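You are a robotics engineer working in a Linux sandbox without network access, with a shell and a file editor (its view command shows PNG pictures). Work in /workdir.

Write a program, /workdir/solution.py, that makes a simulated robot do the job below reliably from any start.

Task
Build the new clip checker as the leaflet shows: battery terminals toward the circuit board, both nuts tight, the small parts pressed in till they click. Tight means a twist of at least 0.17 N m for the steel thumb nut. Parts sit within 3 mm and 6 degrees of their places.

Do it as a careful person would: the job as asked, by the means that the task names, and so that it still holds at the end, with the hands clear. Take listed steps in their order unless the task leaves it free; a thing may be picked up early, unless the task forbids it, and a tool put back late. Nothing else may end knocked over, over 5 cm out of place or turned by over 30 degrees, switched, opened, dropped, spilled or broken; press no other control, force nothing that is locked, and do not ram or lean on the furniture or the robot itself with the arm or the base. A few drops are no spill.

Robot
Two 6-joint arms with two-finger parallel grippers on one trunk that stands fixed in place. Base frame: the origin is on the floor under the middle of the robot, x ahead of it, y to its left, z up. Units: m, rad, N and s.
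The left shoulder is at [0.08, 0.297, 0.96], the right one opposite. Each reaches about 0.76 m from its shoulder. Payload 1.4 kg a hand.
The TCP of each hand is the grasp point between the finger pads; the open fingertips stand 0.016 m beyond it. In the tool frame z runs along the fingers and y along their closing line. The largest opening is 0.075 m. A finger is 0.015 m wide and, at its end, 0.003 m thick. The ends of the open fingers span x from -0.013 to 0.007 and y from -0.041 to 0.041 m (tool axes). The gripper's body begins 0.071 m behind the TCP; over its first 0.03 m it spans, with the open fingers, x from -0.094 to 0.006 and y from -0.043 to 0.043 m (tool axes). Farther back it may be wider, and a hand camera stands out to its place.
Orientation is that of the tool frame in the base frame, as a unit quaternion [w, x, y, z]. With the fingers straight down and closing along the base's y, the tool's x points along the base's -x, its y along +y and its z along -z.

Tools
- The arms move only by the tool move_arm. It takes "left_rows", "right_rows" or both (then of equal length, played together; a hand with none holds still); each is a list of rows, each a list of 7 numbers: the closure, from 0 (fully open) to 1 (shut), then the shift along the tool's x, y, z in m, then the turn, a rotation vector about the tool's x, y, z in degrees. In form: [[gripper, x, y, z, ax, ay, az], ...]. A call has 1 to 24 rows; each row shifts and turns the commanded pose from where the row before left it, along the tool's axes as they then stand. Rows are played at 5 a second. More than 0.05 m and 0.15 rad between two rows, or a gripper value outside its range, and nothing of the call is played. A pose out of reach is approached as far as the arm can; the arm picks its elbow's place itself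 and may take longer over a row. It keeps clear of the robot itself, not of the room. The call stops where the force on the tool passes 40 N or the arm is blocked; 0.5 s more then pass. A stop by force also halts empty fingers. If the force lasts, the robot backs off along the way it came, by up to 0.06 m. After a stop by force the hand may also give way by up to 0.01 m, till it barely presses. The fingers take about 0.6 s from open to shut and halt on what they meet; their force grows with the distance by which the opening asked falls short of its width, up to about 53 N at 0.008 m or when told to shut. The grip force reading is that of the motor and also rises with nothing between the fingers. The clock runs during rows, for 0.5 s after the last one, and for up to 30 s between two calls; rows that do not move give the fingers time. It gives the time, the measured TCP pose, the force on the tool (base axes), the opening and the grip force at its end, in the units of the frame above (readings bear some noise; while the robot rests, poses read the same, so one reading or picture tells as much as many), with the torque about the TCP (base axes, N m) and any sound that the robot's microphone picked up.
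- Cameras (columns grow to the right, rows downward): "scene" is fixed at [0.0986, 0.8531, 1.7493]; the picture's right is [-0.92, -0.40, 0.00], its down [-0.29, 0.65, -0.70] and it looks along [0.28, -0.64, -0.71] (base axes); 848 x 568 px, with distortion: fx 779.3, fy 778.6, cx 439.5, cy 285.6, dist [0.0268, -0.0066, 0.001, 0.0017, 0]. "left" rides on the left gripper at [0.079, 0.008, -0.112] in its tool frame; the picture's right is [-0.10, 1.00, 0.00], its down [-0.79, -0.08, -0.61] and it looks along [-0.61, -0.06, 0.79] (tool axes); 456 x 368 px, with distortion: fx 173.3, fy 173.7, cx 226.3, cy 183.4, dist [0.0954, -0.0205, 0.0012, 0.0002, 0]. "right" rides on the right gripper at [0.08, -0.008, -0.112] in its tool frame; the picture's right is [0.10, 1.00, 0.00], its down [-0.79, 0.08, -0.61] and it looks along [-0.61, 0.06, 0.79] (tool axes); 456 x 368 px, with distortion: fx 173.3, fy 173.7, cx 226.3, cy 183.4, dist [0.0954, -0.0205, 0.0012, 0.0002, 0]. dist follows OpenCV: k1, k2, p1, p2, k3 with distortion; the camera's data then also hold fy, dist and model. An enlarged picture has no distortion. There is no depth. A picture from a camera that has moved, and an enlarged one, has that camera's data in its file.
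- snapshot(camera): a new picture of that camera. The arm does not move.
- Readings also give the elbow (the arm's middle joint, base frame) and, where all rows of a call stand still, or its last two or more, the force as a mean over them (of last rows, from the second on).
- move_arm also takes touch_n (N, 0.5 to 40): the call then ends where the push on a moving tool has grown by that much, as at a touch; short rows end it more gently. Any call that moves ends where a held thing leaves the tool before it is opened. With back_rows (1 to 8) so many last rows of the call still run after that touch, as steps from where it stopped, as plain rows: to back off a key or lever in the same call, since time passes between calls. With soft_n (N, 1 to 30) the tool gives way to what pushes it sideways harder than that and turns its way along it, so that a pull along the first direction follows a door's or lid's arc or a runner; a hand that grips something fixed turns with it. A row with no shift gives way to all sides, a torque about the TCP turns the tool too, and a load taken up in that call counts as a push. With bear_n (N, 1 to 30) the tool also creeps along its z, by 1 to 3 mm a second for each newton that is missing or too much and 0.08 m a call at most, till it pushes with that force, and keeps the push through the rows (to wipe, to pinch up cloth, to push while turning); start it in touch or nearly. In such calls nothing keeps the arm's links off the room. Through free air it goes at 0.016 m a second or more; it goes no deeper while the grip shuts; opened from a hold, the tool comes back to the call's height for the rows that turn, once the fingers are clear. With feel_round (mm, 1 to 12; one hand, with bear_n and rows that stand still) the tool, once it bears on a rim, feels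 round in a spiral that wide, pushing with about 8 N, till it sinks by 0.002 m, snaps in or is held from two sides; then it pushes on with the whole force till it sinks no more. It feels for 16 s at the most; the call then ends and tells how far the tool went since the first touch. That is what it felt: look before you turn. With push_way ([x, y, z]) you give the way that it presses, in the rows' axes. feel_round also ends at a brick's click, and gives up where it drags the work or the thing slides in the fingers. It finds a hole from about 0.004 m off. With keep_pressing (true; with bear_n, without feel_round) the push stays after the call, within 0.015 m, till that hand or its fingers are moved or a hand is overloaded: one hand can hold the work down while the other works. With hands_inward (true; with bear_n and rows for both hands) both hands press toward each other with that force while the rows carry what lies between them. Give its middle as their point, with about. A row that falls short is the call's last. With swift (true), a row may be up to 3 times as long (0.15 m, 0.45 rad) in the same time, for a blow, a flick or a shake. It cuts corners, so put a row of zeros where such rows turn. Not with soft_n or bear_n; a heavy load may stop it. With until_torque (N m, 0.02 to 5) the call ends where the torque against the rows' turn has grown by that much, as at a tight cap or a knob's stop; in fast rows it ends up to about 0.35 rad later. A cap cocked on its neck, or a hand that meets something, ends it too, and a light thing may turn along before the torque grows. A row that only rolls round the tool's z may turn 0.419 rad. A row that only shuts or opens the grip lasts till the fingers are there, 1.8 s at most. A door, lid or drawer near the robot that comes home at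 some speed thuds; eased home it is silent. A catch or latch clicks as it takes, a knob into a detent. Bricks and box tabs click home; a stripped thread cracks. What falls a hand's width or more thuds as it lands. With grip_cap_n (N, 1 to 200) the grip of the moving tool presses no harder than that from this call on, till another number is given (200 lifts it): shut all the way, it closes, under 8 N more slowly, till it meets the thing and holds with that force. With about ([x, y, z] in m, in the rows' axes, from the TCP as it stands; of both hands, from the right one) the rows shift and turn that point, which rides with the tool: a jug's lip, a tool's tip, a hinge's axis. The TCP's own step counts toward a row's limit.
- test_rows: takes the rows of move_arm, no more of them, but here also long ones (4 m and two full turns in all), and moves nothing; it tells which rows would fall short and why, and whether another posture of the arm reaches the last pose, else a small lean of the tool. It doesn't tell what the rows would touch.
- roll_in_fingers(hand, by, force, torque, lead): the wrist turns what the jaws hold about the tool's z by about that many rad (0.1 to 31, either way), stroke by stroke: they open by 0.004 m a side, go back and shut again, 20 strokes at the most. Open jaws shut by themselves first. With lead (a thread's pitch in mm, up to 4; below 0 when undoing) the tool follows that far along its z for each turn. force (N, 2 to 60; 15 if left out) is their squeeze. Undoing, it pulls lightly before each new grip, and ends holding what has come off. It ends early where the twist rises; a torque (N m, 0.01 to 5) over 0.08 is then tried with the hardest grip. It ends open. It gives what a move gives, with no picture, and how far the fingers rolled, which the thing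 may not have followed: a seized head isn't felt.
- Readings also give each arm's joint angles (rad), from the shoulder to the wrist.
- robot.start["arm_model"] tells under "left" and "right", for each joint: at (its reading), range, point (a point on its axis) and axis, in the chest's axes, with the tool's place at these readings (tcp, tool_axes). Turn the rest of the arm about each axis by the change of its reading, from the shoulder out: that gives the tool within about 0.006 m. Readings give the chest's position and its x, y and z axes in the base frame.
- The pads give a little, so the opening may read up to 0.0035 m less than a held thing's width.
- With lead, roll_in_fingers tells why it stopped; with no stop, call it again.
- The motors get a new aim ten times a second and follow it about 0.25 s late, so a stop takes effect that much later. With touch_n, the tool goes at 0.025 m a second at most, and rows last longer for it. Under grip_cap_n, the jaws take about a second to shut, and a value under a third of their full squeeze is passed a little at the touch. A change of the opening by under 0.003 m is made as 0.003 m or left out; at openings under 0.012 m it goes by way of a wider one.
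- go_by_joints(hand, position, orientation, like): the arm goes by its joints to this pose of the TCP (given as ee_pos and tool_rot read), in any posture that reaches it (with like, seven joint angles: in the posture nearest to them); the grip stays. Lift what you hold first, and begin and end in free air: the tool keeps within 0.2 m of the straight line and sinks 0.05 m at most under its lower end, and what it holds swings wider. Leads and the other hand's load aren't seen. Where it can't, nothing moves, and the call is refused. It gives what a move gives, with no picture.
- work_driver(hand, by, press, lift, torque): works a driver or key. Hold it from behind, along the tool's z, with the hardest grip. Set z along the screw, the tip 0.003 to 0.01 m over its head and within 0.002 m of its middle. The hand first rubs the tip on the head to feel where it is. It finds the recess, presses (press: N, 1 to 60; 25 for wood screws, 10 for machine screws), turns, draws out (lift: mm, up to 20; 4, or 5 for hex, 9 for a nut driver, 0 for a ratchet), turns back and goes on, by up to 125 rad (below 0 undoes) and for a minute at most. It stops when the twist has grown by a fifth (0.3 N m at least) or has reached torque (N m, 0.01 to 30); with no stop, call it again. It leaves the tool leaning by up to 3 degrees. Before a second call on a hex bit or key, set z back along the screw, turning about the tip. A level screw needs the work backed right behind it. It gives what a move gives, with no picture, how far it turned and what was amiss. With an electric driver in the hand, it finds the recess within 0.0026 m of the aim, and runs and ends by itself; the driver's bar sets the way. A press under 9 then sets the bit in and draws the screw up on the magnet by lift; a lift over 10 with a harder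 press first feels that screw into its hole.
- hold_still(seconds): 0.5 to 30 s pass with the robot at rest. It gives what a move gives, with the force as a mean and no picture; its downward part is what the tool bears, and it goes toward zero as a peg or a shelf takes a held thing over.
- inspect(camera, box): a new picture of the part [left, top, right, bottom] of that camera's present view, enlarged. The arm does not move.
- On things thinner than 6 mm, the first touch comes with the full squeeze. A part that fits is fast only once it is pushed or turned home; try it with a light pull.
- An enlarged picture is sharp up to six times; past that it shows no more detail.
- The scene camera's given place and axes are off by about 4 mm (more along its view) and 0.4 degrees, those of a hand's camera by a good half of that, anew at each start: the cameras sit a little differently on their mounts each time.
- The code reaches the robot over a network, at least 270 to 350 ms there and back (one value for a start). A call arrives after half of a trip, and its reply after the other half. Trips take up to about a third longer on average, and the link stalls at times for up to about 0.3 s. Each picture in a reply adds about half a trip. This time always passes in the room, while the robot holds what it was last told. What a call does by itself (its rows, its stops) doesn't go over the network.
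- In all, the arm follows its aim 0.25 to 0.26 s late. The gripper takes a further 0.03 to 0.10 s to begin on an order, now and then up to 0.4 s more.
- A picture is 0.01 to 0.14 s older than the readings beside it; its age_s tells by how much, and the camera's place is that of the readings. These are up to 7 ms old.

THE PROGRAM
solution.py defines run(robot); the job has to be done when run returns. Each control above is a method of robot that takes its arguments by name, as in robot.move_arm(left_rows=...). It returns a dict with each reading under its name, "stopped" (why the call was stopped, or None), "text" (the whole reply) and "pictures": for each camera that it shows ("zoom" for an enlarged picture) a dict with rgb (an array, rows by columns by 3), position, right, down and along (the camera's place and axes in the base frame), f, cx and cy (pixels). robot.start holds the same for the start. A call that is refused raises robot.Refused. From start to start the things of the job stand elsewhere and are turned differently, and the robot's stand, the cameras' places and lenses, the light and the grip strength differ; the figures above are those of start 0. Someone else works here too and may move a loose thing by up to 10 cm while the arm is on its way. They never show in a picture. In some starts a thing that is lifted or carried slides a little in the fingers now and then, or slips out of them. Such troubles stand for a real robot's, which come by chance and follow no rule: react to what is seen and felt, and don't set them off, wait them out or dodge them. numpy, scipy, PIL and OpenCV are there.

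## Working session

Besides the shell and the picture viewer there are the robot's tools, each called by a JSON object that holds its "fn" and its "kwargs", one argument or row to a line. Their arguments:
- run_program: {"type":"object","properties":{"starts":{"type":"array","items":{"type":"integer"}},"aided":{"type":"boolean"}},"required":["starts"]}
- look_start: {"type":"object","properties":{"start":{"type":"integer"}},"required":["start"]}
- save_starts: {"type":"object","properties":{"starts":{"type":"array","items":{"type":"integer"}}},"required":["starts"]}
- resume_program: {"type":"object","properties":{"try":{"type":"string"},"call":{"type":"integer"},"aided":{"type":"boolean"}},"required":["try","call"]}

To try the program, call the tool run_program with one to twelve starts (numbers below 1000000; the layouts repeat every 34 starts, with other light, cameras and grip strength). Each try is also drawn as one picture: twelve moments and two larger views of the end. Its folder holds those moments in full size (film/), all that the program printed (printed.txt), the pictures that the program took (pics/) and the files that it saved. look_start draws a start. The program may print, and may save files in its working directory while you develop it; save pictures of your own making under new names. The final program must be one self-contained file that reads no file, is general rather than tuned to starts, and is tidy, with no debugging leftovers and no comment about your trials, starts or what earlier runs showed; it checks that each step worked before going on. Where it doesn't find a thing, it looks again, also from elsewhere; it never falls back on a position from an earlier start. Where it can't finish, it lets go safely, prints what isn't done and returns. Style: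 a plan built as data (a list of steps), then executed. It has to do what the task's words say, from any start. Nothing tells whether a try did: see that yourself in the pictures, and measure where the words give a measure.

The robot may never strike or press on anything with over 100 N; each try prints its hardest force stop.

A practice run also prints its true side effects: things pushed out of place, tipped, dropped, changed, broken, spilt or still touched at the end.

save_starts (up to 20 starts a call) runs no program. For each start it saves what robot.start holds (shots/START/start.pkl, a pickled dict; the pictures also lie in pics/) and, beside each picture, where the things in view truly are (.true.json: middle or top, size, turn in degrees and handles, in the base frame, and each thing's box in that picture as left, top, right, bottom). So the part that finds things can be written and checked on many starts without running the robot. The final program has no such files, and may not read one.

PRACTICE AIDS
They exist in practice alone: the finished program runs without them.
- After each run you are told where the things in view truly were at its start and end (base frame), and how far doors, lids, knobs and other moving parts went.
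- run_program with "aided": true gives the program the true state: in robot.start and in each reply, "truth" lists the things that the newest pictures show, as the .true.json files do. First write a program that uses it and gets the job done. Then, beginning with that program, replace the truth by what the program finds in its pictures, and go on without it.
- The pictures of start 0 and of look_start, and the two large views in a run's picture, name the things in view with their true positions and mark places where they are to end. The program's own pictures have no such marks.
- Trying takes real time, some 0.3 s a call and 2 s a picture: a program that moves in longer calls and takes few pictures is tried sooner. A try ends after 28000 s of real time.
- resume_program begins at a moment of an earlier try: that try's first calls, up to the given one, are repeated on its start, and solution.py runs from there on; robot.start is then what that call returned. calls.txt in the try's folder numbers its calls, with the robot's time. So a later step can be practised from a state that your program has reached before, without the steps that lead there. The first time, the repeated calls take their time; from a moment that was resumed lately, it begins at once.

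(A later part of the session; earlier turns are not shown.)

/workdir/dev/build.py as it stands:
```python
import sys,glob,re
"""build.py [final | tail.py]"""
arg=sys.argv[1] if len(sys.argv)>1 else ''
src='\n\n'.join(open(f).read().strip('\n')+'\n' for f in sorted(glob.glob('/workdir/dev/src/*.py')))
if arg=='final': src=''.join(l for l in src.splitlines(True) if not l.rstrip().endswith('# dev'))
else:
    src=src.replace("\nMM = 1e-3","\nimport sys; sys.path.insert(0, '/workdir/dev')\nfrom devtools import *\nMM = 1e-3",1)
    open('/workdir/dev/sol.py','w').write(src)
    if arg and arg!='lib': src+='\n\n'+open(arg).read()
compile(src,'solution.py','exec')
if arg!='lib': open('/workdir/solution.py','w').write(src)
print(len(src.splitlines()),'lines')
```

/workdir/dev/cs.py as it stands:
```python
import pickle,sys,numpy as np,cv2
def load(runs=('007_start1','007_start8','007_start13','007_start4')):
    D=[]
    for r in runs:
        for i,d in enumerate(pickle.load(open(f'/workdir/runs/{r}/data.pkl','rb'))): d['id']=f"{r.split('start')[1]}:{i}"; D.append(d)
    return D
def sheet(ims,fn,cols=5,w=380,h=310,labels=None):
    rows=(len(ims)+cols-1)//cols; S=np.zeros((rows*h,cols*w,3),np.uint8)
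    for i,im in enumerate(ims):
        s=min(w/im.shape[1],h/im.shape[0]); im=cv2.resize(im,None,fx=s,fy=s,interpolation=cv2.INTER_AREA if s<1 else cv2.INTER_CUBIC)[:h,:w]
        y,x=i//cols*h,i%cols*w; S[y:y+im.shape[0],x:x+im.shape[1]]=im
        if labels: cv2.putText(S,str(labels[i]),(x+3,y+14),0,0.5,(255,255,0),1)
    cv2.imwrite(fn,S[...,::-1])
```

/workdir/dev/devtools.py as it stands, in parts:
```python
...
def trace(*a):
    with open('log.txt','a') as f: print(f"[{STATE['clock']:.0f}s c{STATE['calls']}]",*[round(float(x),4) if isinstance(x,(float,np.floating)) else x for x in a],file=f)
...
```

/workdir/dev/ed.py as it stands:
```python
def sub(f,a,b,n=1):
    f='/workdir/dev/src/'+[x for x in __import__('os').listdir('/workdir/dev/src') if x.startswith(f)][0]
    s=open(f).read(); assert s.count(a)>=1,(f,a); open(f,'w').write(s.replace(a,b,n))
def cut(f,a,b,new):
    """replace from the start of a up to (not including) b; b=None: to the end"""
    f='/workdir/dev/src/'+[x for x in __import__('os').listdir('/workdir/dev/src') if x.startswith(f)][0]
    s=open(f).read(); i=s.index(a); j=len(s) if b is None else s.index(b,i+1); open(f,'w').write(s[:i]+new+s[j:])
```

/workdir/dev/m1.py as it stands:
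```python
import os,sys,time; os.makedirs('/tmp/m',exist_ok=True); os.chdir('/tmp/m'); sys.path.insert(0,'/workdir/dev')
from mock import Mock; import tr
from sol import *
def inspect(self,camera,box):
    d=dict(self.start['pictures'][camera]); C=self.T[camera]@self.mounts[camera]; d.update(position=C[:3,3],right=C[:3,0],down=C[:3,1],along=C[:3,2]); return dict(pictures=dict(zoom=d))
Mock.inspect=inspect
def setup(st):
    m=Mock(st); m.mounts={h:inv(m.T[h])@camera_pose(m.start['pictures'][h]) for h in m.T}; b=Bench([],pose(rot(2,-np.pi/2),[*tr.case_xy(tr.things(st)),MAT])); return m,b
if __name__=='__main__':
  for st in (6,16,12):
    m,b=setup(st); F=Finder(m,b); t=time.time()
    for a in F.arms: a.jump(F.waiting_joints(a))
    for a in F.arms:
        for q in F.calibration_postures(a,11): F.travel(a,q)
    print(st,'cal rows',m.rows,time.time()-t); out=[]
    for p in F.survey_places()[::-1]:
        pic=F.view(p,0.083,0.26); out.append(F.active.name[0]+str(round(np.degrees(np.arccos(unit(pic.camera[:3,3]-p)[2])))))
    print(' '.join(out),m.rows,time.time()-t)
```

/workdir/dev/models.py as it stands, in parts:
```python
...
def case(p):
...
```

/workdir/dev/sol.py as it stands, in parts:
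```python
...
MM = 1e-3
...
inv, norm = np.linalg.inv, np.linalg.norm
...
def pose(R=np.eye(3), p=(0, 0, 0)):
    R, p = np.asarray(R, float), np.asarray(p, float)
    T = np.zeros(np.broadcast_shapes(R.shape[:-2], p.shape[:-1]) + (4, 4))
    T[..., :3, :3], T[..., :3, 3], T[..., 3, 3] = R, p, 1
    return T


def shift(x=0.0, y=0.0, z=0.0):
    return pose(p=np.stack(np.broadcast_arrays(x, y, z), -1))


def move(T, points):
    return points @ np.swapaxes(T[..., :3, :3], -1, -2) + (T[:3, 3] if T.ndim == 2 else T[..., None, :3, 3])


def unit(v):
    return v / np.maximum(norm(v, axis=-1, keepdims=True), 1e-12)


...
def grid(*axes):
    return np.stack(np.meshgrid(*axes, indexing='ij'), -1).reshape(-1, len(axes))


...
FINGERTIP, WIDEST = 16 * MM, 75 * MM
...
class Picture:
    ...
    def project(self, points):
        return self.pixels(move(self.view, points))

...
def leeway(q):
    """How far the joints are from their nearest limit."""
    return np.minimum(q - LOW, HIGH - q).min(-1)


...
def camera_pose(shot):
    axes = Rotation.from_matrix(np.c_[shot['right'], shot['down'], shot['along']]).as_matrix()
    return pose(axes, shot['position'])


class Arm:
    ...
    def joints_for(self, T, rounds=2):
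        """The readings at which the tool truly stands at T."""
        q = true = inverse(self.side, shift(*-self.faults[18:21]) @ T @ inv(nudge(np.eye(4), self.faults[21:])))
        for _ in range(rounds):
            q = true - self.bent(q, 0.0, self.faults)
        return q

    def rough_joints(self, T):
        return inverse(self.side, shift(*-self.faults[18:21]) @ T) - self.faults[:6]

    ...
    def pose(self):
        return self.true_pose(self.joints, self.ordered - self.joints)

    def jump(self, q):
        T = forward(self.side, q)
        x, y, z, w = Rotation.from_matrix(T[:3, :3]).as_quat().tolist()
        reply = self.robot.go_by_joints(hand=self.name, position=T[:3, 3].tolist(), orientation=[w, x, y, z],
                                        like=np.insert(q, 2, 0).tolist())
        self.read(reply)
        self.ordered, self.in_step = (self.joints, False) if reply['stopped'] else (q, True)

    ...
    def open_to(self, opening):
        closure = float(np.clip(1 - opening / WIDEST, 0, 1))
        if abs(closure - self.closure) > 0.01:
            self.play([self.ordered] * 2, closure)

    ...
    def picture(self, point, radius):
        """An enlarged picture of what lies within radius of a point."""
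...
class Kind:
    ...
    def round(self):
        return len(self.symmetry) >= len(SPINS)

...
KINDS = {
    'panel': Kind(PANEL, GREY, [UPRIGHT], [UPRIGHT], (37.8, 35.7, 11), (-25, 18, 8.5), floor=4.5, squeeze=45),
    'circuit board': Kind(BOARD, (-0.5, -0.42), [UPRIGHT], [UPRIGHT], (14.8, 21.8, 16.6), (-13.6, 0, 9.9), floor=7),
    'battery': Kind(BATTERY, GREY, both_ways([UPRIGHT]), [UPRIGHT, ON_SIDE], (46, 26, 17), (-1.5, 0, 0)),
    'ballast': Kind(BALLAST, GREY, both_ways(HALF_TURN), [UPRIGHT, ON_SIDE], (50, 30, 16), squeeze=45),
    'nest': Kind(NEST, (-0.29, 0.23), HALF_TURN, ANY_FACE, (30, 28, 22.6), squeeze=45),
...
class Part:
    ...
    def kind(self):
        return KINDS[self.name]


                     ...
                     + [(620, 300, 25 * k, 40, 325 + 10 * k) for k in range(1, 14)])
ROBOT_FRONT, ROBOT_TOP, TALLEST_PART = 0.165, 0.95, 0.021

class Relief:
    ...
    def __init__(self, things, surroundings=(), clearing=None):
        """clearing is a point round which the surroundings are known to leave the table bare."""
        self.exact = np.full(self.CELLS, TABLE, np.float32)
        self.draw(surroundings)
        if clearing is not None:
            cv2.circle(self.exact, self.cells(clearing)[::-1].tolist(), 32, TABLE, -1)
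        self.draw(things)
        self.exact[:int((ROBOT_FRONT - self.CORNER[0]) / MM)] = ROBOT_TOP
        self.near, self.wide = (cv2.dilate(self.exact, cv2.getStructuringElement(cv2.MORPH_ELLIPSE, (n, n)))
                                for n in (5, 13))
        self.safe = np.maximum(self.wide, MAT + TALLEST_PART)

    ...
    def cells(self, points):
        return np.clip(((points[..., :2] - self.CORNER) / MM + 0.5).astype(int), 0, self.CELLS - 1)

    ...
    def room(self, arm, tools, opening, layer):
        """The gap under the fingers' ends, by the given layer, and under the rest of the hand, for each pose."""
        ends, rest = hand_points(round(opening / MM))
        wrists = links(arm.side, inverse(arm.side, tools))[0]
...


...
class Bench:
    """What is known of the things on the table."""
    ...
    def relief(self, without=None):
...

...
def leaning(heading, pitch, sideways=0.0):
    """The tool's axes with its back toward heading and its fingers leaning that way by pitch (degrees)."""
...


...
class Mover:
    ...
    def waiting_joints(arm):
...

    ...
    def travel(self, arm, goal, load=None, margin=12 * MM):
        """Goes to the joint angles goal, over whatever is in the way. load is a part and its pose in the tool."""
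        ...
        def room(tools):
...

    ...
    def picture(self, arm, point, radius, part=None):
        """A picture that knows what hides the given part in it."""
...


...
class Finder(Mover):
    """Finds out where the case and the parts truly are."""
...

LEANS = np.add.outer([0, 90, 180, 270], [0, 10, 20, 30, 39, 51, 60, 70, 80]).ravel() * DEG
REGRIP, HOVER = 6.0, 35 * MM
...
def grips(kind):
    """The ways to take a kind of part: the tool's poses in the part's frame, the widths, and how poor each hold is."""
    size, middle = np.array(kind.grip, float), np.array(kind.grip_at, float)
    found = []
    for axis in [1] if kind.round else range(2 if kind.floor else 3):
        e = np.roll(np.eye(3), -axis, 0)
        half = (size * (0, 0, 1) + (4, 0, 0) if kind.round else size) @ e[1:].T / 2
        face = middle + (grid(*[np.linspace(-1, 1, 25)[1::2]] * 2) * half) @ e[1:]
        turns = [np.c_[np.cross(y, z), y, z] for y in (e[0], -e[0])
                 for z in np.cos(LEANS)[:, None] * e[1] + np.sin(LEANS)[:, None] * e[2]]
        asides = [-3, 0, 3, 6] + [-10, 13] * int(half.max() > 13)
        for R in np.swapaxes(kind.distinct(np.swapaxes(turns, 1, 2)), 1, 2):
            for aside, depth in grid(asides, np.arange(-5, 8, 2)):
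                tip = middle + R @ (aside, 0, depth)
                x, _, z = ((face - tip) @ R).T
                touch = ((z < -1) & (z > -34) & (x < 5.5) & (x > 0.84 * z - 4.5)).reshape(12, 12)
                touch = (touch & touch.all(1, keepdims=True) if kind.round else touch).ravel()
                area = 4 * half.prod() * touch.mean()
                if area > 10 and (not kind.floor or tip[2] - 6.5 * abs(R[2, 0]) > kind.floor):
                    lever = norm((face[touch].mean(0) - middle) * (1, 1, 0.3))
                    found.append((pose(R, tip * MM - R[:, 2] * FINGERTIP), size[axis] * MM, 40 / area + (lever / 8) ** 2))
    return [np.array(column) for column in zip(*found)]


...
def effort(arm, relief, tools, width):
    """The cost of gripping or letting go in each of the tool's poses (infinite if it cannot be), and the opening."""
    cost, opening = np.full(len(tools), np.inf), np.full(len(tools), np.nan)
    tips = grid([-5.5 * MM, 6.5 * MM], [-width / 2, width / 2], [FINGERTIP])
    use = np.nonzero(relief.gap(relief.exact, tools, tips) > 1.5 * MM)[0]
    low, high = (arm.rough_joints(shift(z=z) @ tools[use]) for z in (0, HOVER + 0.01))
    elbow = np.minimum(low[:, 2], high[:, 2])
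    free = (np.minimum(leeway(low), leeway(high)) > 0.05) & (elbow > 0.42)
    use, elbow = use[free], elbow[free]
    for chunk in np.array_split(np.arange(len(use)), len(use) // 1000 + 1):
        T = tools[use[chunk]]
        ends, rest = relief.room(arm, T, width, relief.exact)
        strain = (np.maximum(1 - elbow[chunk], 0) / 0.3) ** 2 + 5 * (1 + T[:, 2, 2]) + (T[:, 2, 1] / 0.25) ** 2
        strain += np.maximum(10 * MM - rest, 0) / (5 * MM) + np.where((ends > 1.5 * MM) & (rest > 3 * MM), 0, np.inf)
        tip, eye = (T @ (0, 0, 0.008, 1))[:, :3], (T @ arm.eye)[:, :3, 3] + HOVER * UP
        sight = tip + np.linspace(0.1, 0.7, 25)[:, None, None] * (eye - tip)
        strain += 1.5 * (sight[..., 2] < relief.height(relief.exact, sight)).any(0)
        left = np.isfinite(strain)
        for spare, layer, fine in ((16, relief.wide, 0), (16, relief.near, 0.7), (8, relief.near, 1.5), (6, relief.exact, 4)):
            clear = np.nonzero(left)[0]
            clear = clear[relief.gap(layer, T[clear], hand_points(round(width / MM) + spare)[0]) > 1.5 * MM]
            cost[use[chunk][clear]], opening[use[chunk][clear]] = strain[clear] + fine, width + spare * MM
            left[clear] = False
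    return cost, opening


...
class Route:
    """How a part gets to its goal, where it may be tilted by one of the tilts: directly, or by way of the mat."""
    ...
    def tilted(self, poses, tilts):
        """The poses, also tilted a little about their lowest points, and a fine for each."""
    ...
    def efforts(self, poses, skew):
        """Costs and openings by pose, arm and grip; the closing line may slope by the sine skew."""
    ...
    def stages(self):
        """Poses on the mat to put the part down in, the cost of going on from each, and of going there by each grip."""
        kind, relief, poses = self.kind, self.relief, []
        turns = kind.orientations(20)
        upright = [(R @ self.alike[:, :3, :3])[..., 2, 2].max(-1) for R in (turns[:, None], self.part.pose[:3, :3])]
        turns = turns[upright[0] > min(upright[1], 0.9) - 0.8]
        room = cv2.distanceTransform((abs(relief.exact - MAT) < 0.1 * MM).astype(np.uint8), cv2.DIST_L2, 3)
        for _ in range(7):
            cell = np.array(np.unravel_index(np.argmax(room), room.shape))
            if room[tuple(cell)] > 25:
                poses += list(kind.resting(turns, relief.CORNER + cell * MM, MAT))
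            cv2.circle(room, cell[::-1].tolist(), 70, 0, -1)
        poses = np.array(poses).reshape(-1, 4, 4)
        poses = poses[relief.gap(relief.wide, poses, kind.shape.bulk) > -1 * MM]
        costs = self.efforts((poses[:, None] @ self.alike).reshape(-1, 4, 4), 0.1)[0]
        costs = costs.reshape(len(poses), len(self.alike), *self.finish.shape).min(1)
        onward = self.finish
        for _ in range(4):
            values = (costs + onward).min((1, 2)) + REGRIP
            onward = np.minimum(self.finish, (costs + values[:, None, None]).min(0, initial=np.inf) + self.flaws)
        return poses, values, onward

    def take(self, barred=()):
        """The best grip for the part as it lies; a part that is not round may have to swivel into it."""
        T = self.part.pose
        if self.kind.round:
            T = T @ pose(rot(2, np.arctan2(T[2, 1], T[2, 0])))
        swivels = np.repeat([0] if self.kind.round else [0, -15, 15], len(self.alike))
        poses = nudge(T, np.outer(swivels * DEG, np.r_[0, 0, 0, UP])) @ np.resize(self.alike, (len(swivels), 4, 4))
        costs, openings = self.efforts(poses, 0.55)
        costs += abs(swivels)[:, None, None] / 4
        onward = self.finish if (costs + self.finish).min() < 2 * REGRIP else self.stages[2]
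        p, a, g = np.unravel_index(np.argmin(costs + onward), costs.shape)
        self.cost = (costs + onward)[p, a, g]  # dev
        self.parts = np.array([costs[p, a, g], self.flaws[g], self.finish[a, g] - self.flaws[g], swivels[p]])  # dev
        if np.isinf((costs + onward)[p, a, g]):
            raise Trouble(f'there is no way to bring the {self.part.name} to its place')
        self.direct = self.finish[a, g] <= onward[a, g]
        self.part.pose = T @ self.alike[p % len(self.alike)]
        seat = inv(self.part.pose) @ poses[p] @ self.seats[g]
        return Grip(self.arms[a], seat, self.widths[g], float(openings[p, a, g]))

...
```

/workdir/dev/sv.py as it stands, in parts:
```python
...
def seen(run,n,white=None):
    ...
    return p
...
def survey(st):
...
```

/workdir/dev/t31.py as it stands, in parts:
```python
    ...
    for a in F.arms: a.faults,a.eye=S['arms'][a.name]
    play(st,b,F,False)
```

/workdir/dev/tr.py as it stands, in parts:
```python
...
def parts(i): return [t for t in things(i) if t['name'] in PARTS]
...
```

View /workdir/dev/v.png

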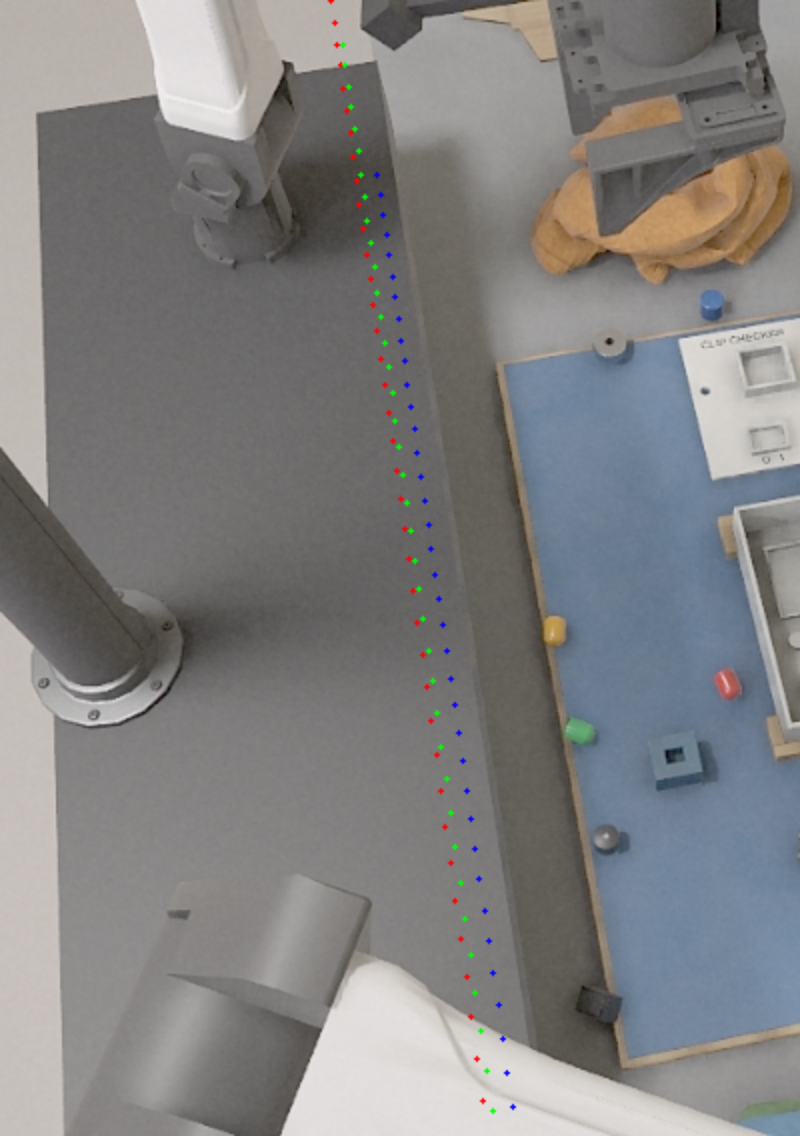

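```bash
cd /workdir/dev; cut -c1-420 ../runs/017_start16/log.txt; python3 - <<'E'
from sv import *
ims=[]
for st in (16,4,13):
    p=pickle.load(open(f'/workdir/shots/{st}/start.pkl','rb'))['pictures']['scene']; C=camera_pose(p); print(st,C[:3,3])
    im=(255*(p['rgb']/255.)**0.5).astype(np.uint8).copy(); K=np.array([[p['f'],0,p['cx']],[0,p['fy'],p['cy']],[0,0,1]])
    for (x,z),c in (((0.18,0.9),(255,0,0)),((0.18,0.87),(0,255,0)),((-0.06,0.9),(0,0,255))):
        P=move(inv(C),np.array([(x,y,z) for y in np.arange(-0.44,0.45,0.04)])); px=cv2.projectPoints(P,np.zeros(3),np.zeros(3),K,np.array(p['dist']))[0][:,0]
        for u in px: cv2.circle(im,tuple(u.round().astype(int).tolist()),1,c,-1)
    ims.append(im)
cv2.imwrite('/workdir/dev/v.png',np.hstack([ims[0][:,100:500],ims[1],ims[2]])[...,::-1])
E
```

```text
[0s c0]     every row is in reach
[0s c0]     right hand would fall short: row 1 (row 1: the arm would meet the robot's body; short by 0.007 m and 0.0 rad; no clear posture reaches the last pose from here; it does with the tool turned by [-0.262, 0.0, 0.0] rad about the base axes)
[0s c0] -0.2 0 0 0 0.29.(190,285) 0.28.(180,274) 0.27.(170,264) 0.26.(160,254) 0.25.(150,243) 0.24.(140,233) 0.23.(130,223) 0.22.(120,212) 0.21.(110,202) 0.20.(100,192) 0.19.(90,181) 0.18X(80,171) 0.17X(70,160)
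[0s c0] -0.2 90 0 0 0.29.(243,237) 0.28.(233,226) 0.27.(223,216) 0.26.(213,206) 0.25.(203,196) 0.24.(193,185) 0.23.(183,175) 0.22X(173,165) 0.21X(163,155) 0.20X(153,145) 0.19X(143,135) 0.18X(133,125) 0.17X(123,115)
[0s c0] -0.2 -60 0 0 0.29.(221,266) 0.28.(211,255) 0.27.(201,245) 0.26.(191,235) 0.25.(181,224) 0.24.(171,214) 0.23.(161,204) 0.22.(151,193) 0.21X(141,183) 0.20X(131,172) 0.19X(121,162) 0.18X(111,151) 0.17X(101,141)
[0s c0] -0.2 0 -20 0 0.29.(230,334) 0.28.(220,324) 0.27.(210,314) 0.26.(200,304) 0.25.(190,294) 0.24.(180,284) 0.23.(170,274) 0.22.(160,263) 0.21.(150,253) 0.20.(140,243) 0.19.(130,233) 0.18.(120,223) 0.17.(110,213)
[0s c0] skip -0.2 0
[0s c0] 0.0 90 0 0 0.29.(243,236) 0.28.(233,226) 0.27.(223,216) 0.26.(213,206) 0.25.(203,197) 0.24.(193,187) 0.23.(183,177) 0.22X(173,168) 0.21X(163,158) 0.20X(153,149) 0.19X(143,139) 0.18X(133,130) 0.17X(123,120)
[0s c0] skip 0.0 170
[0s c0] 0.0 0 0 0 0.29.(190,279) 0.28.(180,269) 0.27.(170,259) 0.26.(160,249) 0.25.(150,239) 0.24.(140,229) 0.23.(130,219) 0.22.(120,210) 0.21.(110,200) 0.20.(100,190) 0.19.(90,180) 0.18.(80,171) 0.17.(70,161)
[0s c0] -0.2 90 0 15 0.29.(261,279) 0.28.(251,269) 0.27.(241,259) 0.26.(231,249) 0.25.(221,239) 0.24.(211,229) 0.23.(201,219) 0.22.(191,209) 0.21.(181,199) 0.20X(171,189) 0.19X(161,179) 0.18X(151,170) 0.17X(141,160)
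[0s c0] -0.2 90 0 -15 0.29.(221,176) 0.28.(211,166) 0.27.(201,157) 0.26.(191,147) 0.25.(181,138) 0.24X(171,129) 0.23X(161,120) 0.22X(151,111) 0.21X(141,103) 0.20X(131,94) 0.19X(121,86) 0.18X(111,78) 0.17X(101,70)
16 [ 0.22 -0.42  1.72]
4 [ 0.2  -0.6   1.45]
13 [ 0.12 -0.57  1.36]
```

View /workdir/dev/v.png

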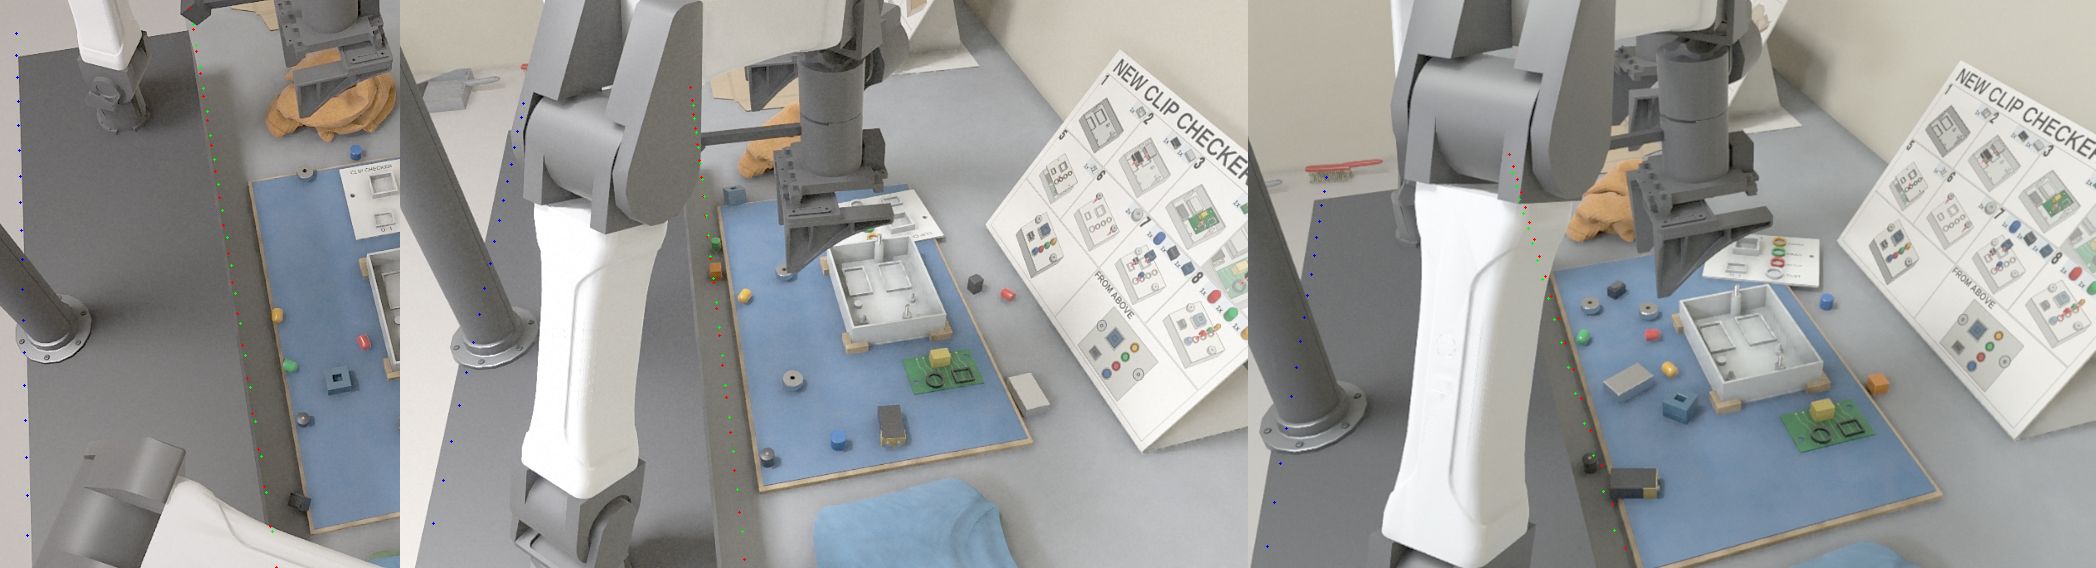

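```bash
cd /workdir/dev; mkdir -p ../cache; for s in 6 8 16 17 19; do cp ../runs/016_start$s/survey.pkl ../cache/$s.pkl; done
cat >> devtools.py <<'E'
def start_no(): return int(os.getcwd().split('start')[-1].split('_')[0])
def save_state(F,fn):
    pickle.dump(dict(case=F.bench.case,white={a.name:a.white for a in F.arms},arms={a.name:(a.faults,a.eye) for a in F.arms},parts=[(p.name,p.pose) for p in F.bench.parts],fitted=[p.fitted for p in F.bench.parts],
        live={a.name:(a.ordered,a.in_step,a.closure,a.squeeze) for a in F.arms},active=F.active and F.active.name),open(fn,'wb'))
def load_state(F,fn,live=False):
    S=pickle.load(open(fn,'rb')); F.bench.case=S['case']
    for k,(p,(n,T)) in enumerate(zip(F.bench.parts,S['parts'])): p.pose=T; p.fitted=S.get('fitted',[False]*20)[k]
    for a in F.arms:
        a.faults,a.eye=S['arms'][a.name]; a.white=S['white'][a.name]
        if live:
            a.ordered,a.in_step,a.closure,a.squeeze=S['live'][a.name]
            if S['active']==a.name: F.active=a
        else: a.jump(F.waiting_joints(a)); a.open_to(0.075)
E
cat > x_probe.py <<'E'
def run(robot):
    F=Finder(robot,Bench([Part(n) for n in list(KINDS)+['nut']])); load_state(F,f'/workdir/cache/{start_no()}.pkl'); a=F.arms[0]
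    for eye,head,pitch in (((0.40,0.05,0.93),180,30),((0.33,0.05,0.87),200,20),((0.33,0.1,1.05),190,10),((0.25,0.1,1.08),190,-20)):
        best=None
        for h,p,s in grid(np.arange(0,360,10),np.arange(-40,50,10),np.arange(-60,61,15)):
            A=leaning(h,p,s); T=pose(A,np.array(eye)-A@a.eye[:3,3]); q=a.rough_joints(T); d=(T@a.eye)[:3,2]@unit(np.array([0.17,0.05,0.88])-eye)
            if leeway(q)>0.1 and (best is None or d>best[0]) and np.min(F.bench.relief().room(a,T[None],WIDEST,R.safe) if False else R0(F).room(a,T[None],WIDEST,R0(F).safe))>0.015: best=(d,T)
        trace(best[0]); F.travel(a,a.joints_for(best[1])); a.picture(np.array([0.17,0.05,0.86]),0.2)
@lru_cache(None)
def R0(F): return F.bench.relief()
E
python3 build.py x_probe.py
```

```text
1408 lines
```

{"fn": "run_program", "kwargs": {
  "starts": [16]
}}

```text
start 16: the program ran to its end; ended at 49 s after 17 calls; force stops 0; side effects: none; picture: runs/018_start16/film.png
truly, at the start (base frame, m): ballast block middle [0.506, -0.053, 0.758], turned -91.0 degrees; block battery middle [0.363, -0.173, 0.758], turned 164.0 degrees; circuit board middle [0.506, -0.188, 0.759], turned -138.0 degrees; checker panel middle [0.422, 0.163, 0.757], turned 0.0 degrees; plug-in relay middle [0.517, -0.294, 0.749], turned -3.0 degrees; buzzer middle [0.223, -0.139, 0.758], turned 11.0 degrees; test nest middle [0.275, -0.098, 0.761], turned -179.0 degrees; rocker unit middle [0.2, -0.236, 0.754], turned -38.0 degrees; test key top middle [0.373, 0.251, 0.748], turned 14.0 degrees; orange lamp lens middle [0.214, 0.008, 0.757], turned 169.0 degrees; green lamp lens middle [0.219, -0.065, 0.757], turned -123.0 degrees; red lamp lens middle [0.32, -0.052, 0.757], turned -168.0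 degrees; steel thumb nut middle [0.291, 0.224, 0.757], turned 41.0 degrees; steel thumb nut middle [0.524, 0.056, 0.75], turned -105.0 degrees; folded blue t-shirt middle [0.347, -0.399, 0.77], turned -89.0 degrees; folded green t-shirt middle [0.353, -0.393, 0.75], turned -91.0 degrees
truly, at the end (base frame, m): ballast block middle [0.506, -0.053, 0.758], turned -91.0 degrees; block battery middle [0.363, -0.173, 0.758], turned 164.0 degrees; circuit board middle [0.506, -0.188, 0.759], turned -138.0 degrees; checker panel middle [0.422, 0.163, 0.757], turned 0.0 degrees; plug-in relay middle [0.517, -0.294, 0.749], turned -3.0 degrees; buzzer middle [0.223, -0.139, 0.758], turned 11.0 degrees; test nest middle [0.275, -0.098, 0.761], turned -179.0 degrees; rocker unit middle [0.2, -0.236, 0.754], turned -38.0 degrees; test key top middle [0.373, 0.251, 0.748], turned 14.0 degrees; orange lamp lens middle [0.214, 0.008, 0.757], turned 169.0 degrees; green lamp lens middle [0.219, -0.065, 0.757], turned -123.0 degrees; red lamp lens middle [0.32, -0.052, 0.757], turned -168.0 degrees; steel thumb nut middle [0.291, 0.224, 0.757], turned 41.0 degrees; steel thumb nut middle [0.524, 0.056, 0.75], turned -105.0 degrees; assembly board middle [0.362, -0.02, 0.751], turned -90.0 degrees; checker case middle [0.407, -0.02, 0.777], turned -90.0 degrees
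truly, parts that move: sample box right lid wing turns from 90 (shut) to 0 (open) degrees: 0 at the start, 0 to 0 on the way, 0 at the end; sample box lid flap turns from 90 (shut) to 0 (open) degrees: 0 at the start, 0 to 0 on the way, 0 at the end
```

```bash
cd /workdir/dev; python3 - <<'E'
from sv import *
ims=[]
for n in (1,2,3,4):
    p=seen('/workdir/runs/018_start16',n); im=(255*(p.rgb/255.)**0.5).astype(np.uint8).copy(); print(p.camera[:3,3])
    for (x,z),c in (((0.175,0.9),(255,0,0)),((0.175,0.86),(0,255,0))):
        for u in p.project(np.array([(x,y,z) for y in np.arange(-0.2,0.3,0.02)])): cv2.circle(im,tuple(u.round().astype(int).tolist()),1,c,-1)
    ims.append(im)
sheet(ims,'/workdir/dev/v.png',4,456,373)
E
```

```text
[0.4  0.05 0.93]
[0.33 0.05 0.87]
[0.33 0.1  1.05]
[0.25 0.1  1.08]
```

View /workdir/dev/v.png

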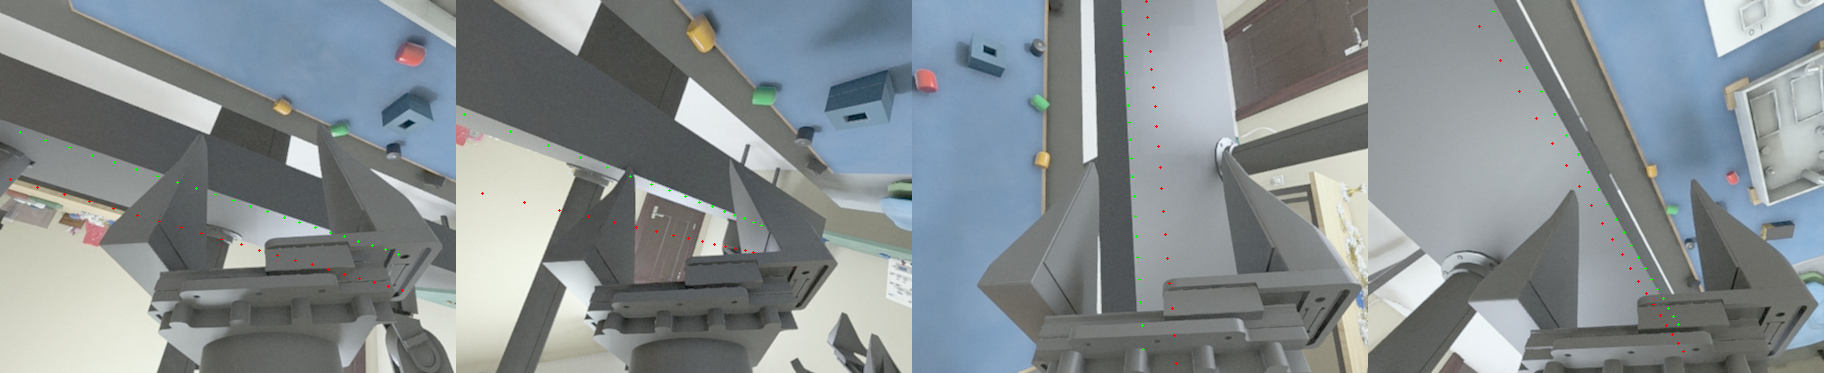

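```bash
cd /workdir/dev
python3 - <<'E'
from ed import *
sub('e_',"ROBOT_FRONT, ROBOT_TOP, TALLEST_PART = 0.165, 0.95, 0.021","SHELF_FRONT, SHELF_TOP, TALLEST_PART = 0.166, 0.862, 0.021")
sub('e_',"""        self.exact[:int((ROBOT_FRONT - self.CORNER[0]) / MM)] = ROBOT_TOP
""","""        self.exact[:int((SHELF_FRONT - self.CORNER[0]) / MM)] = SHELF_TOP
        for shoulder in self.cells(np.array([(0.06, 0.3), (0.06, -0.3)])):
            cv2.circle(self.exact, shoulder[::-1].tolist(), 65, 1.0, -1)
""")
sub('h_',"""        left = np.isfinite(strain)
""","""        body = move(T, grid([-94, -44, 6], [-66, 66], [-62, -80, -98]) * MM)
        shelf = np.maximum(body[..., 0] - SHELF_FRONT, body[..., 2] - SHELF_TOP).min(1)
        strain += np.where(shelf > 0, np.maximum(20 * MM - shelf, 0) / (6 * MM), np.inf)
        left = np.isfinite(strain)
""")
E
python3 build.py lib; cat > t32.py <<'E'
from m1 import *
import pickle
st=16;S=pickle.load(open(f'/workdir/runs/016_start{st}/survey.pkl','rb')); m,b=setup(st); b.case=S['case']; b.parts=[Part(n,T) for n,T in S['parts'] if 'lens' in n]; F=Finder(m,b)
for a in F.arms: a.faults,a.eye=S['arms'][a.name]; print(a.faults[:6]*1e3)
part=b.parts[0]; r=Route(F.arms,b,part,b.case@shift(0.022,0,0.049),(3,)); P,v,o=r.stages
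C=r.efforts((P[:,None]@r.alike).reshape(-1,4,4),0.1)[0].reshape(len(P),24,2,-1).min(1)
up=P[:,2,2]>0.9; ang=np.degrees(np.arccos(-r.seats[:,2,2])).round(); cam=np.sign(r.seats[:,2,0])
print(P[up,:2,3])
for A in (39,51):
  for c in (-1,1):
    for g in np.nonzero((ang==A)&(cam==c))[0]:
        tip=(r.seats[g]@(0,0,0.016,1))[[0,2]]*1e3
        cu,cl=C[up][:,:,g].min(),C[~up][:,:,g].min()
        if np.isfinite(cu) or np.isfinite(cl): print(A,c,tip,f'flaw {r.flaws[g]:.1f} up {cu:.1f} lying {cl:.1f}')
E
python3 t32.py
```

```text
1401 lines
[ -1.19 -14.57  -1.99 -56.9  -22.9   14.74]
[-25.75  12.32  -4.11 -15.19 -18.76 -26.21]
[[ 0.31  0.14]
 [ 0.31 -0.19]
 [ 0.42  0.14]
 [ 0.41 -0.19]
 [ 0.29 -0.03]
 [ 0.29  0.07]
 [ 0.28 -0.13]]
39 -1 [ 2.96 -0.49] flaw 1.9 up 1.1 lying inf
39 -1 [ 4.22 -2.04] flaw 1.3 up 1.1 lying inf
39 -1 [ 0.63 -2.38] flaw 1.9 up 1.1 lying inf
39 1 [-0.63 -2.38] flaw 1.9 up 1.5 lying inf
39 1 [-1.89 -3.93] flaw 1.3 up 1.8 lying inf
39 1 [-2.96 -0.49] flaw 1.9 up 1.1 lying inf
39 1 [-4.22 -2.04] flaw 1.3 up 1.4 lying inf
39 1 [-5.48 -3.6 ] flaw 1.0 up 1.7 lying inf
39 1 [-5.29  1.4 ] flaw 1.9 up 1.1 lying inf
39 1 [-6.55 -0.16] flaw 1.6 up 1.1 lying inf
39 1 [-7.81 -1.71] flaw 1.2 up 1.4 lying inf
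39 1 [-9.07 -3.26] flaw 1.0 up 1.7 lying inf
51 -1 [2.67 0.1 ] flaw 2.3 up 1.9 lying inf
51 -1 [ 4.22 -1.16] flaw 1.3 up 1.9 lying inf
51 -1 [ 5.77 -2.42] flaw 1.2 up 1.9 lying inf
51 -1 [ 0.78 -2.23] flaw 2.3 up inf lying 1.6
51 -1 [ 0.44 -5.82] flaw 1.3 up inf lying 1.5
51 -1 [ 2.   -7.08] flaw 0.9 up inf lying 1.8
51 -1 [ 0.11 -9.41] flaw 1.8 up inf lying 1.4
51 -1 [  1.66 -10.67] flaw 0.8 up inf lying 1.8
51 1 [-0.44 -5.82] flaw 3.1 up inf lying 1.1
51 1 [-0.78 -2.23] flaw 3.1 up inf lying 1.1
```

```bash
cd /workdir/dev; python3 - <<'E'
from ed import *
sub('h_',"[0, 10, 20, 30, 39, 51, 60, 70, 80]","[0, 10, 20, 28, 35, 40, 45, 50, 55, 62, 70, 80]")
sub('h_',"asides = [-3, 0, 3, 6] + [-10, 13] * int(half.max() > 13)","asides = np.arange(-4, 6, 1.5) if kind.round else [-3, 0, 3, 6] + [-10, 13] * int(half.max() > 13)")
cut('h_',"        costs = self.efforts((poses[:, None] @ self.alike)","    def take(",'''        takes, gives = np.zeros((2, len(poses), *self.finish.shape), np.float32)
        for k, T in enumerate(poses):
            alike, fines = self.tilted(T @ self.alike, (10,) * int(T[2, 2] > 0.9))
            costs = self.efforts(alike, 0.1)[0]
            takes[k], gives[k] = costs[fines == 0].min(0), (costs + fines[:, None, None]).min(0)
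        onward = self.finish
        for _ in range(4):
            values = (takes + onward).min((1, 2)) + REGRIP
            onward = np.minimum(self.finish, (gives + values[:, None, None]).min(0, initial=np.inf) + self.flaws)
        return poses, values, onward

''')
E
python3 build.py lib; sed -i 's/play(st,b,F,False)/play(st,b,F,True)/' t31.py; export OMP_NUM_THREADS=1 OPENBLAS_NUM_THREADS=1; (python3 t31.py 8 6 > /tmp/a.txt 2>&1 &  python3 t31.py 16 17 19 > /tmp/b.txt 2>&1; wait); cat /tmp/a.txt /tmp/b.txt
```

```text
1404 lines
8 44s 20 bat l1(0>0) | bal l5(6>20t) | cir l1(20>20) | buz r22(28>28) l13(50>40) l2(0>0) | rel l1(10>10) | pan l0(0>0) | nut l1(0>0) | nut l17(50>40) l4(45>45) | key l2(10>10) | roc l1(4>10) | nes l2(20>20) | red | gre r27(45>45) r15(40>50) l2(0>0) | ora l22(0>0) r15(40>50) l2(10>10)
6 30s 21 bat l4(28>28) | bal l23(49>56) l6(29>36t) | cir r15(48>55) l2(28>28) | buz l4(20>20) | rel r12(20>20) l5(35>35t) | pan l10(28>28) l2(28>28) | nut l5(15>55) | nut r3(35>35) | key l2(10>10) | roc r5(45>45) | nes l3(28>28) | red r16(40>50) l4(28>28) | gre l17(50>40) l5(28>28) | ora l19(40>50) l5(35>35)
16 62s 22 bat r1(10>10) | bal r3(20>20) | cir r0(0>0) | buz r2(0>0) | rel r12(35>55) r1(10>10) | pan l1(10>10) | nut l13(21>20) r4(45>45) | nut l2(20>20) | key l2(10>10) | roc r20(23>37s) r1(2>10) | nes r1(10>10) | red r23(0>0) r16(40>50) r2(0>0) | gre r18(40>38) r2(2>10) | ora r27(20>20) r16(40>50) r2(0>0)
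17 38s 19 bat r3(28>28) | bal l12(24>8st) | cir r1(20>20) | buz r2(20>20) | rel l11(10>10) l5(40>50) | pan l2(1>0) | nut l2(20>20) | nut r1(10>10) | key l12(0>0) l5(35>55) | roc r2(36>28) | nes l2(9>20) | red l15(50>40) r3(10>10) | gre l19(28>50) l4(8>20) | ora r19(28>50) l4(16>28)
19 41s 17 bat r13(35>45) l2(10>10) | bal r11(43>47t) | cir r2(28>28) | buz r2(20>20) | rel l4(20>20t) | pan l10(20>23st) | nut l1(10>10) | nut r4(30>20) | key r2(10>10) | roc l11(0>0) r4(40>50) | nes l1(20>20) | red r16(50>40) r4(10>10) | gre FAIL no way  fin [19 22] now [0 0] val 133/133 at [ 648. -107.  747.] z [ 0.22 -0.98  0.  ] | ora l17(40>50) r5(28>28)
```

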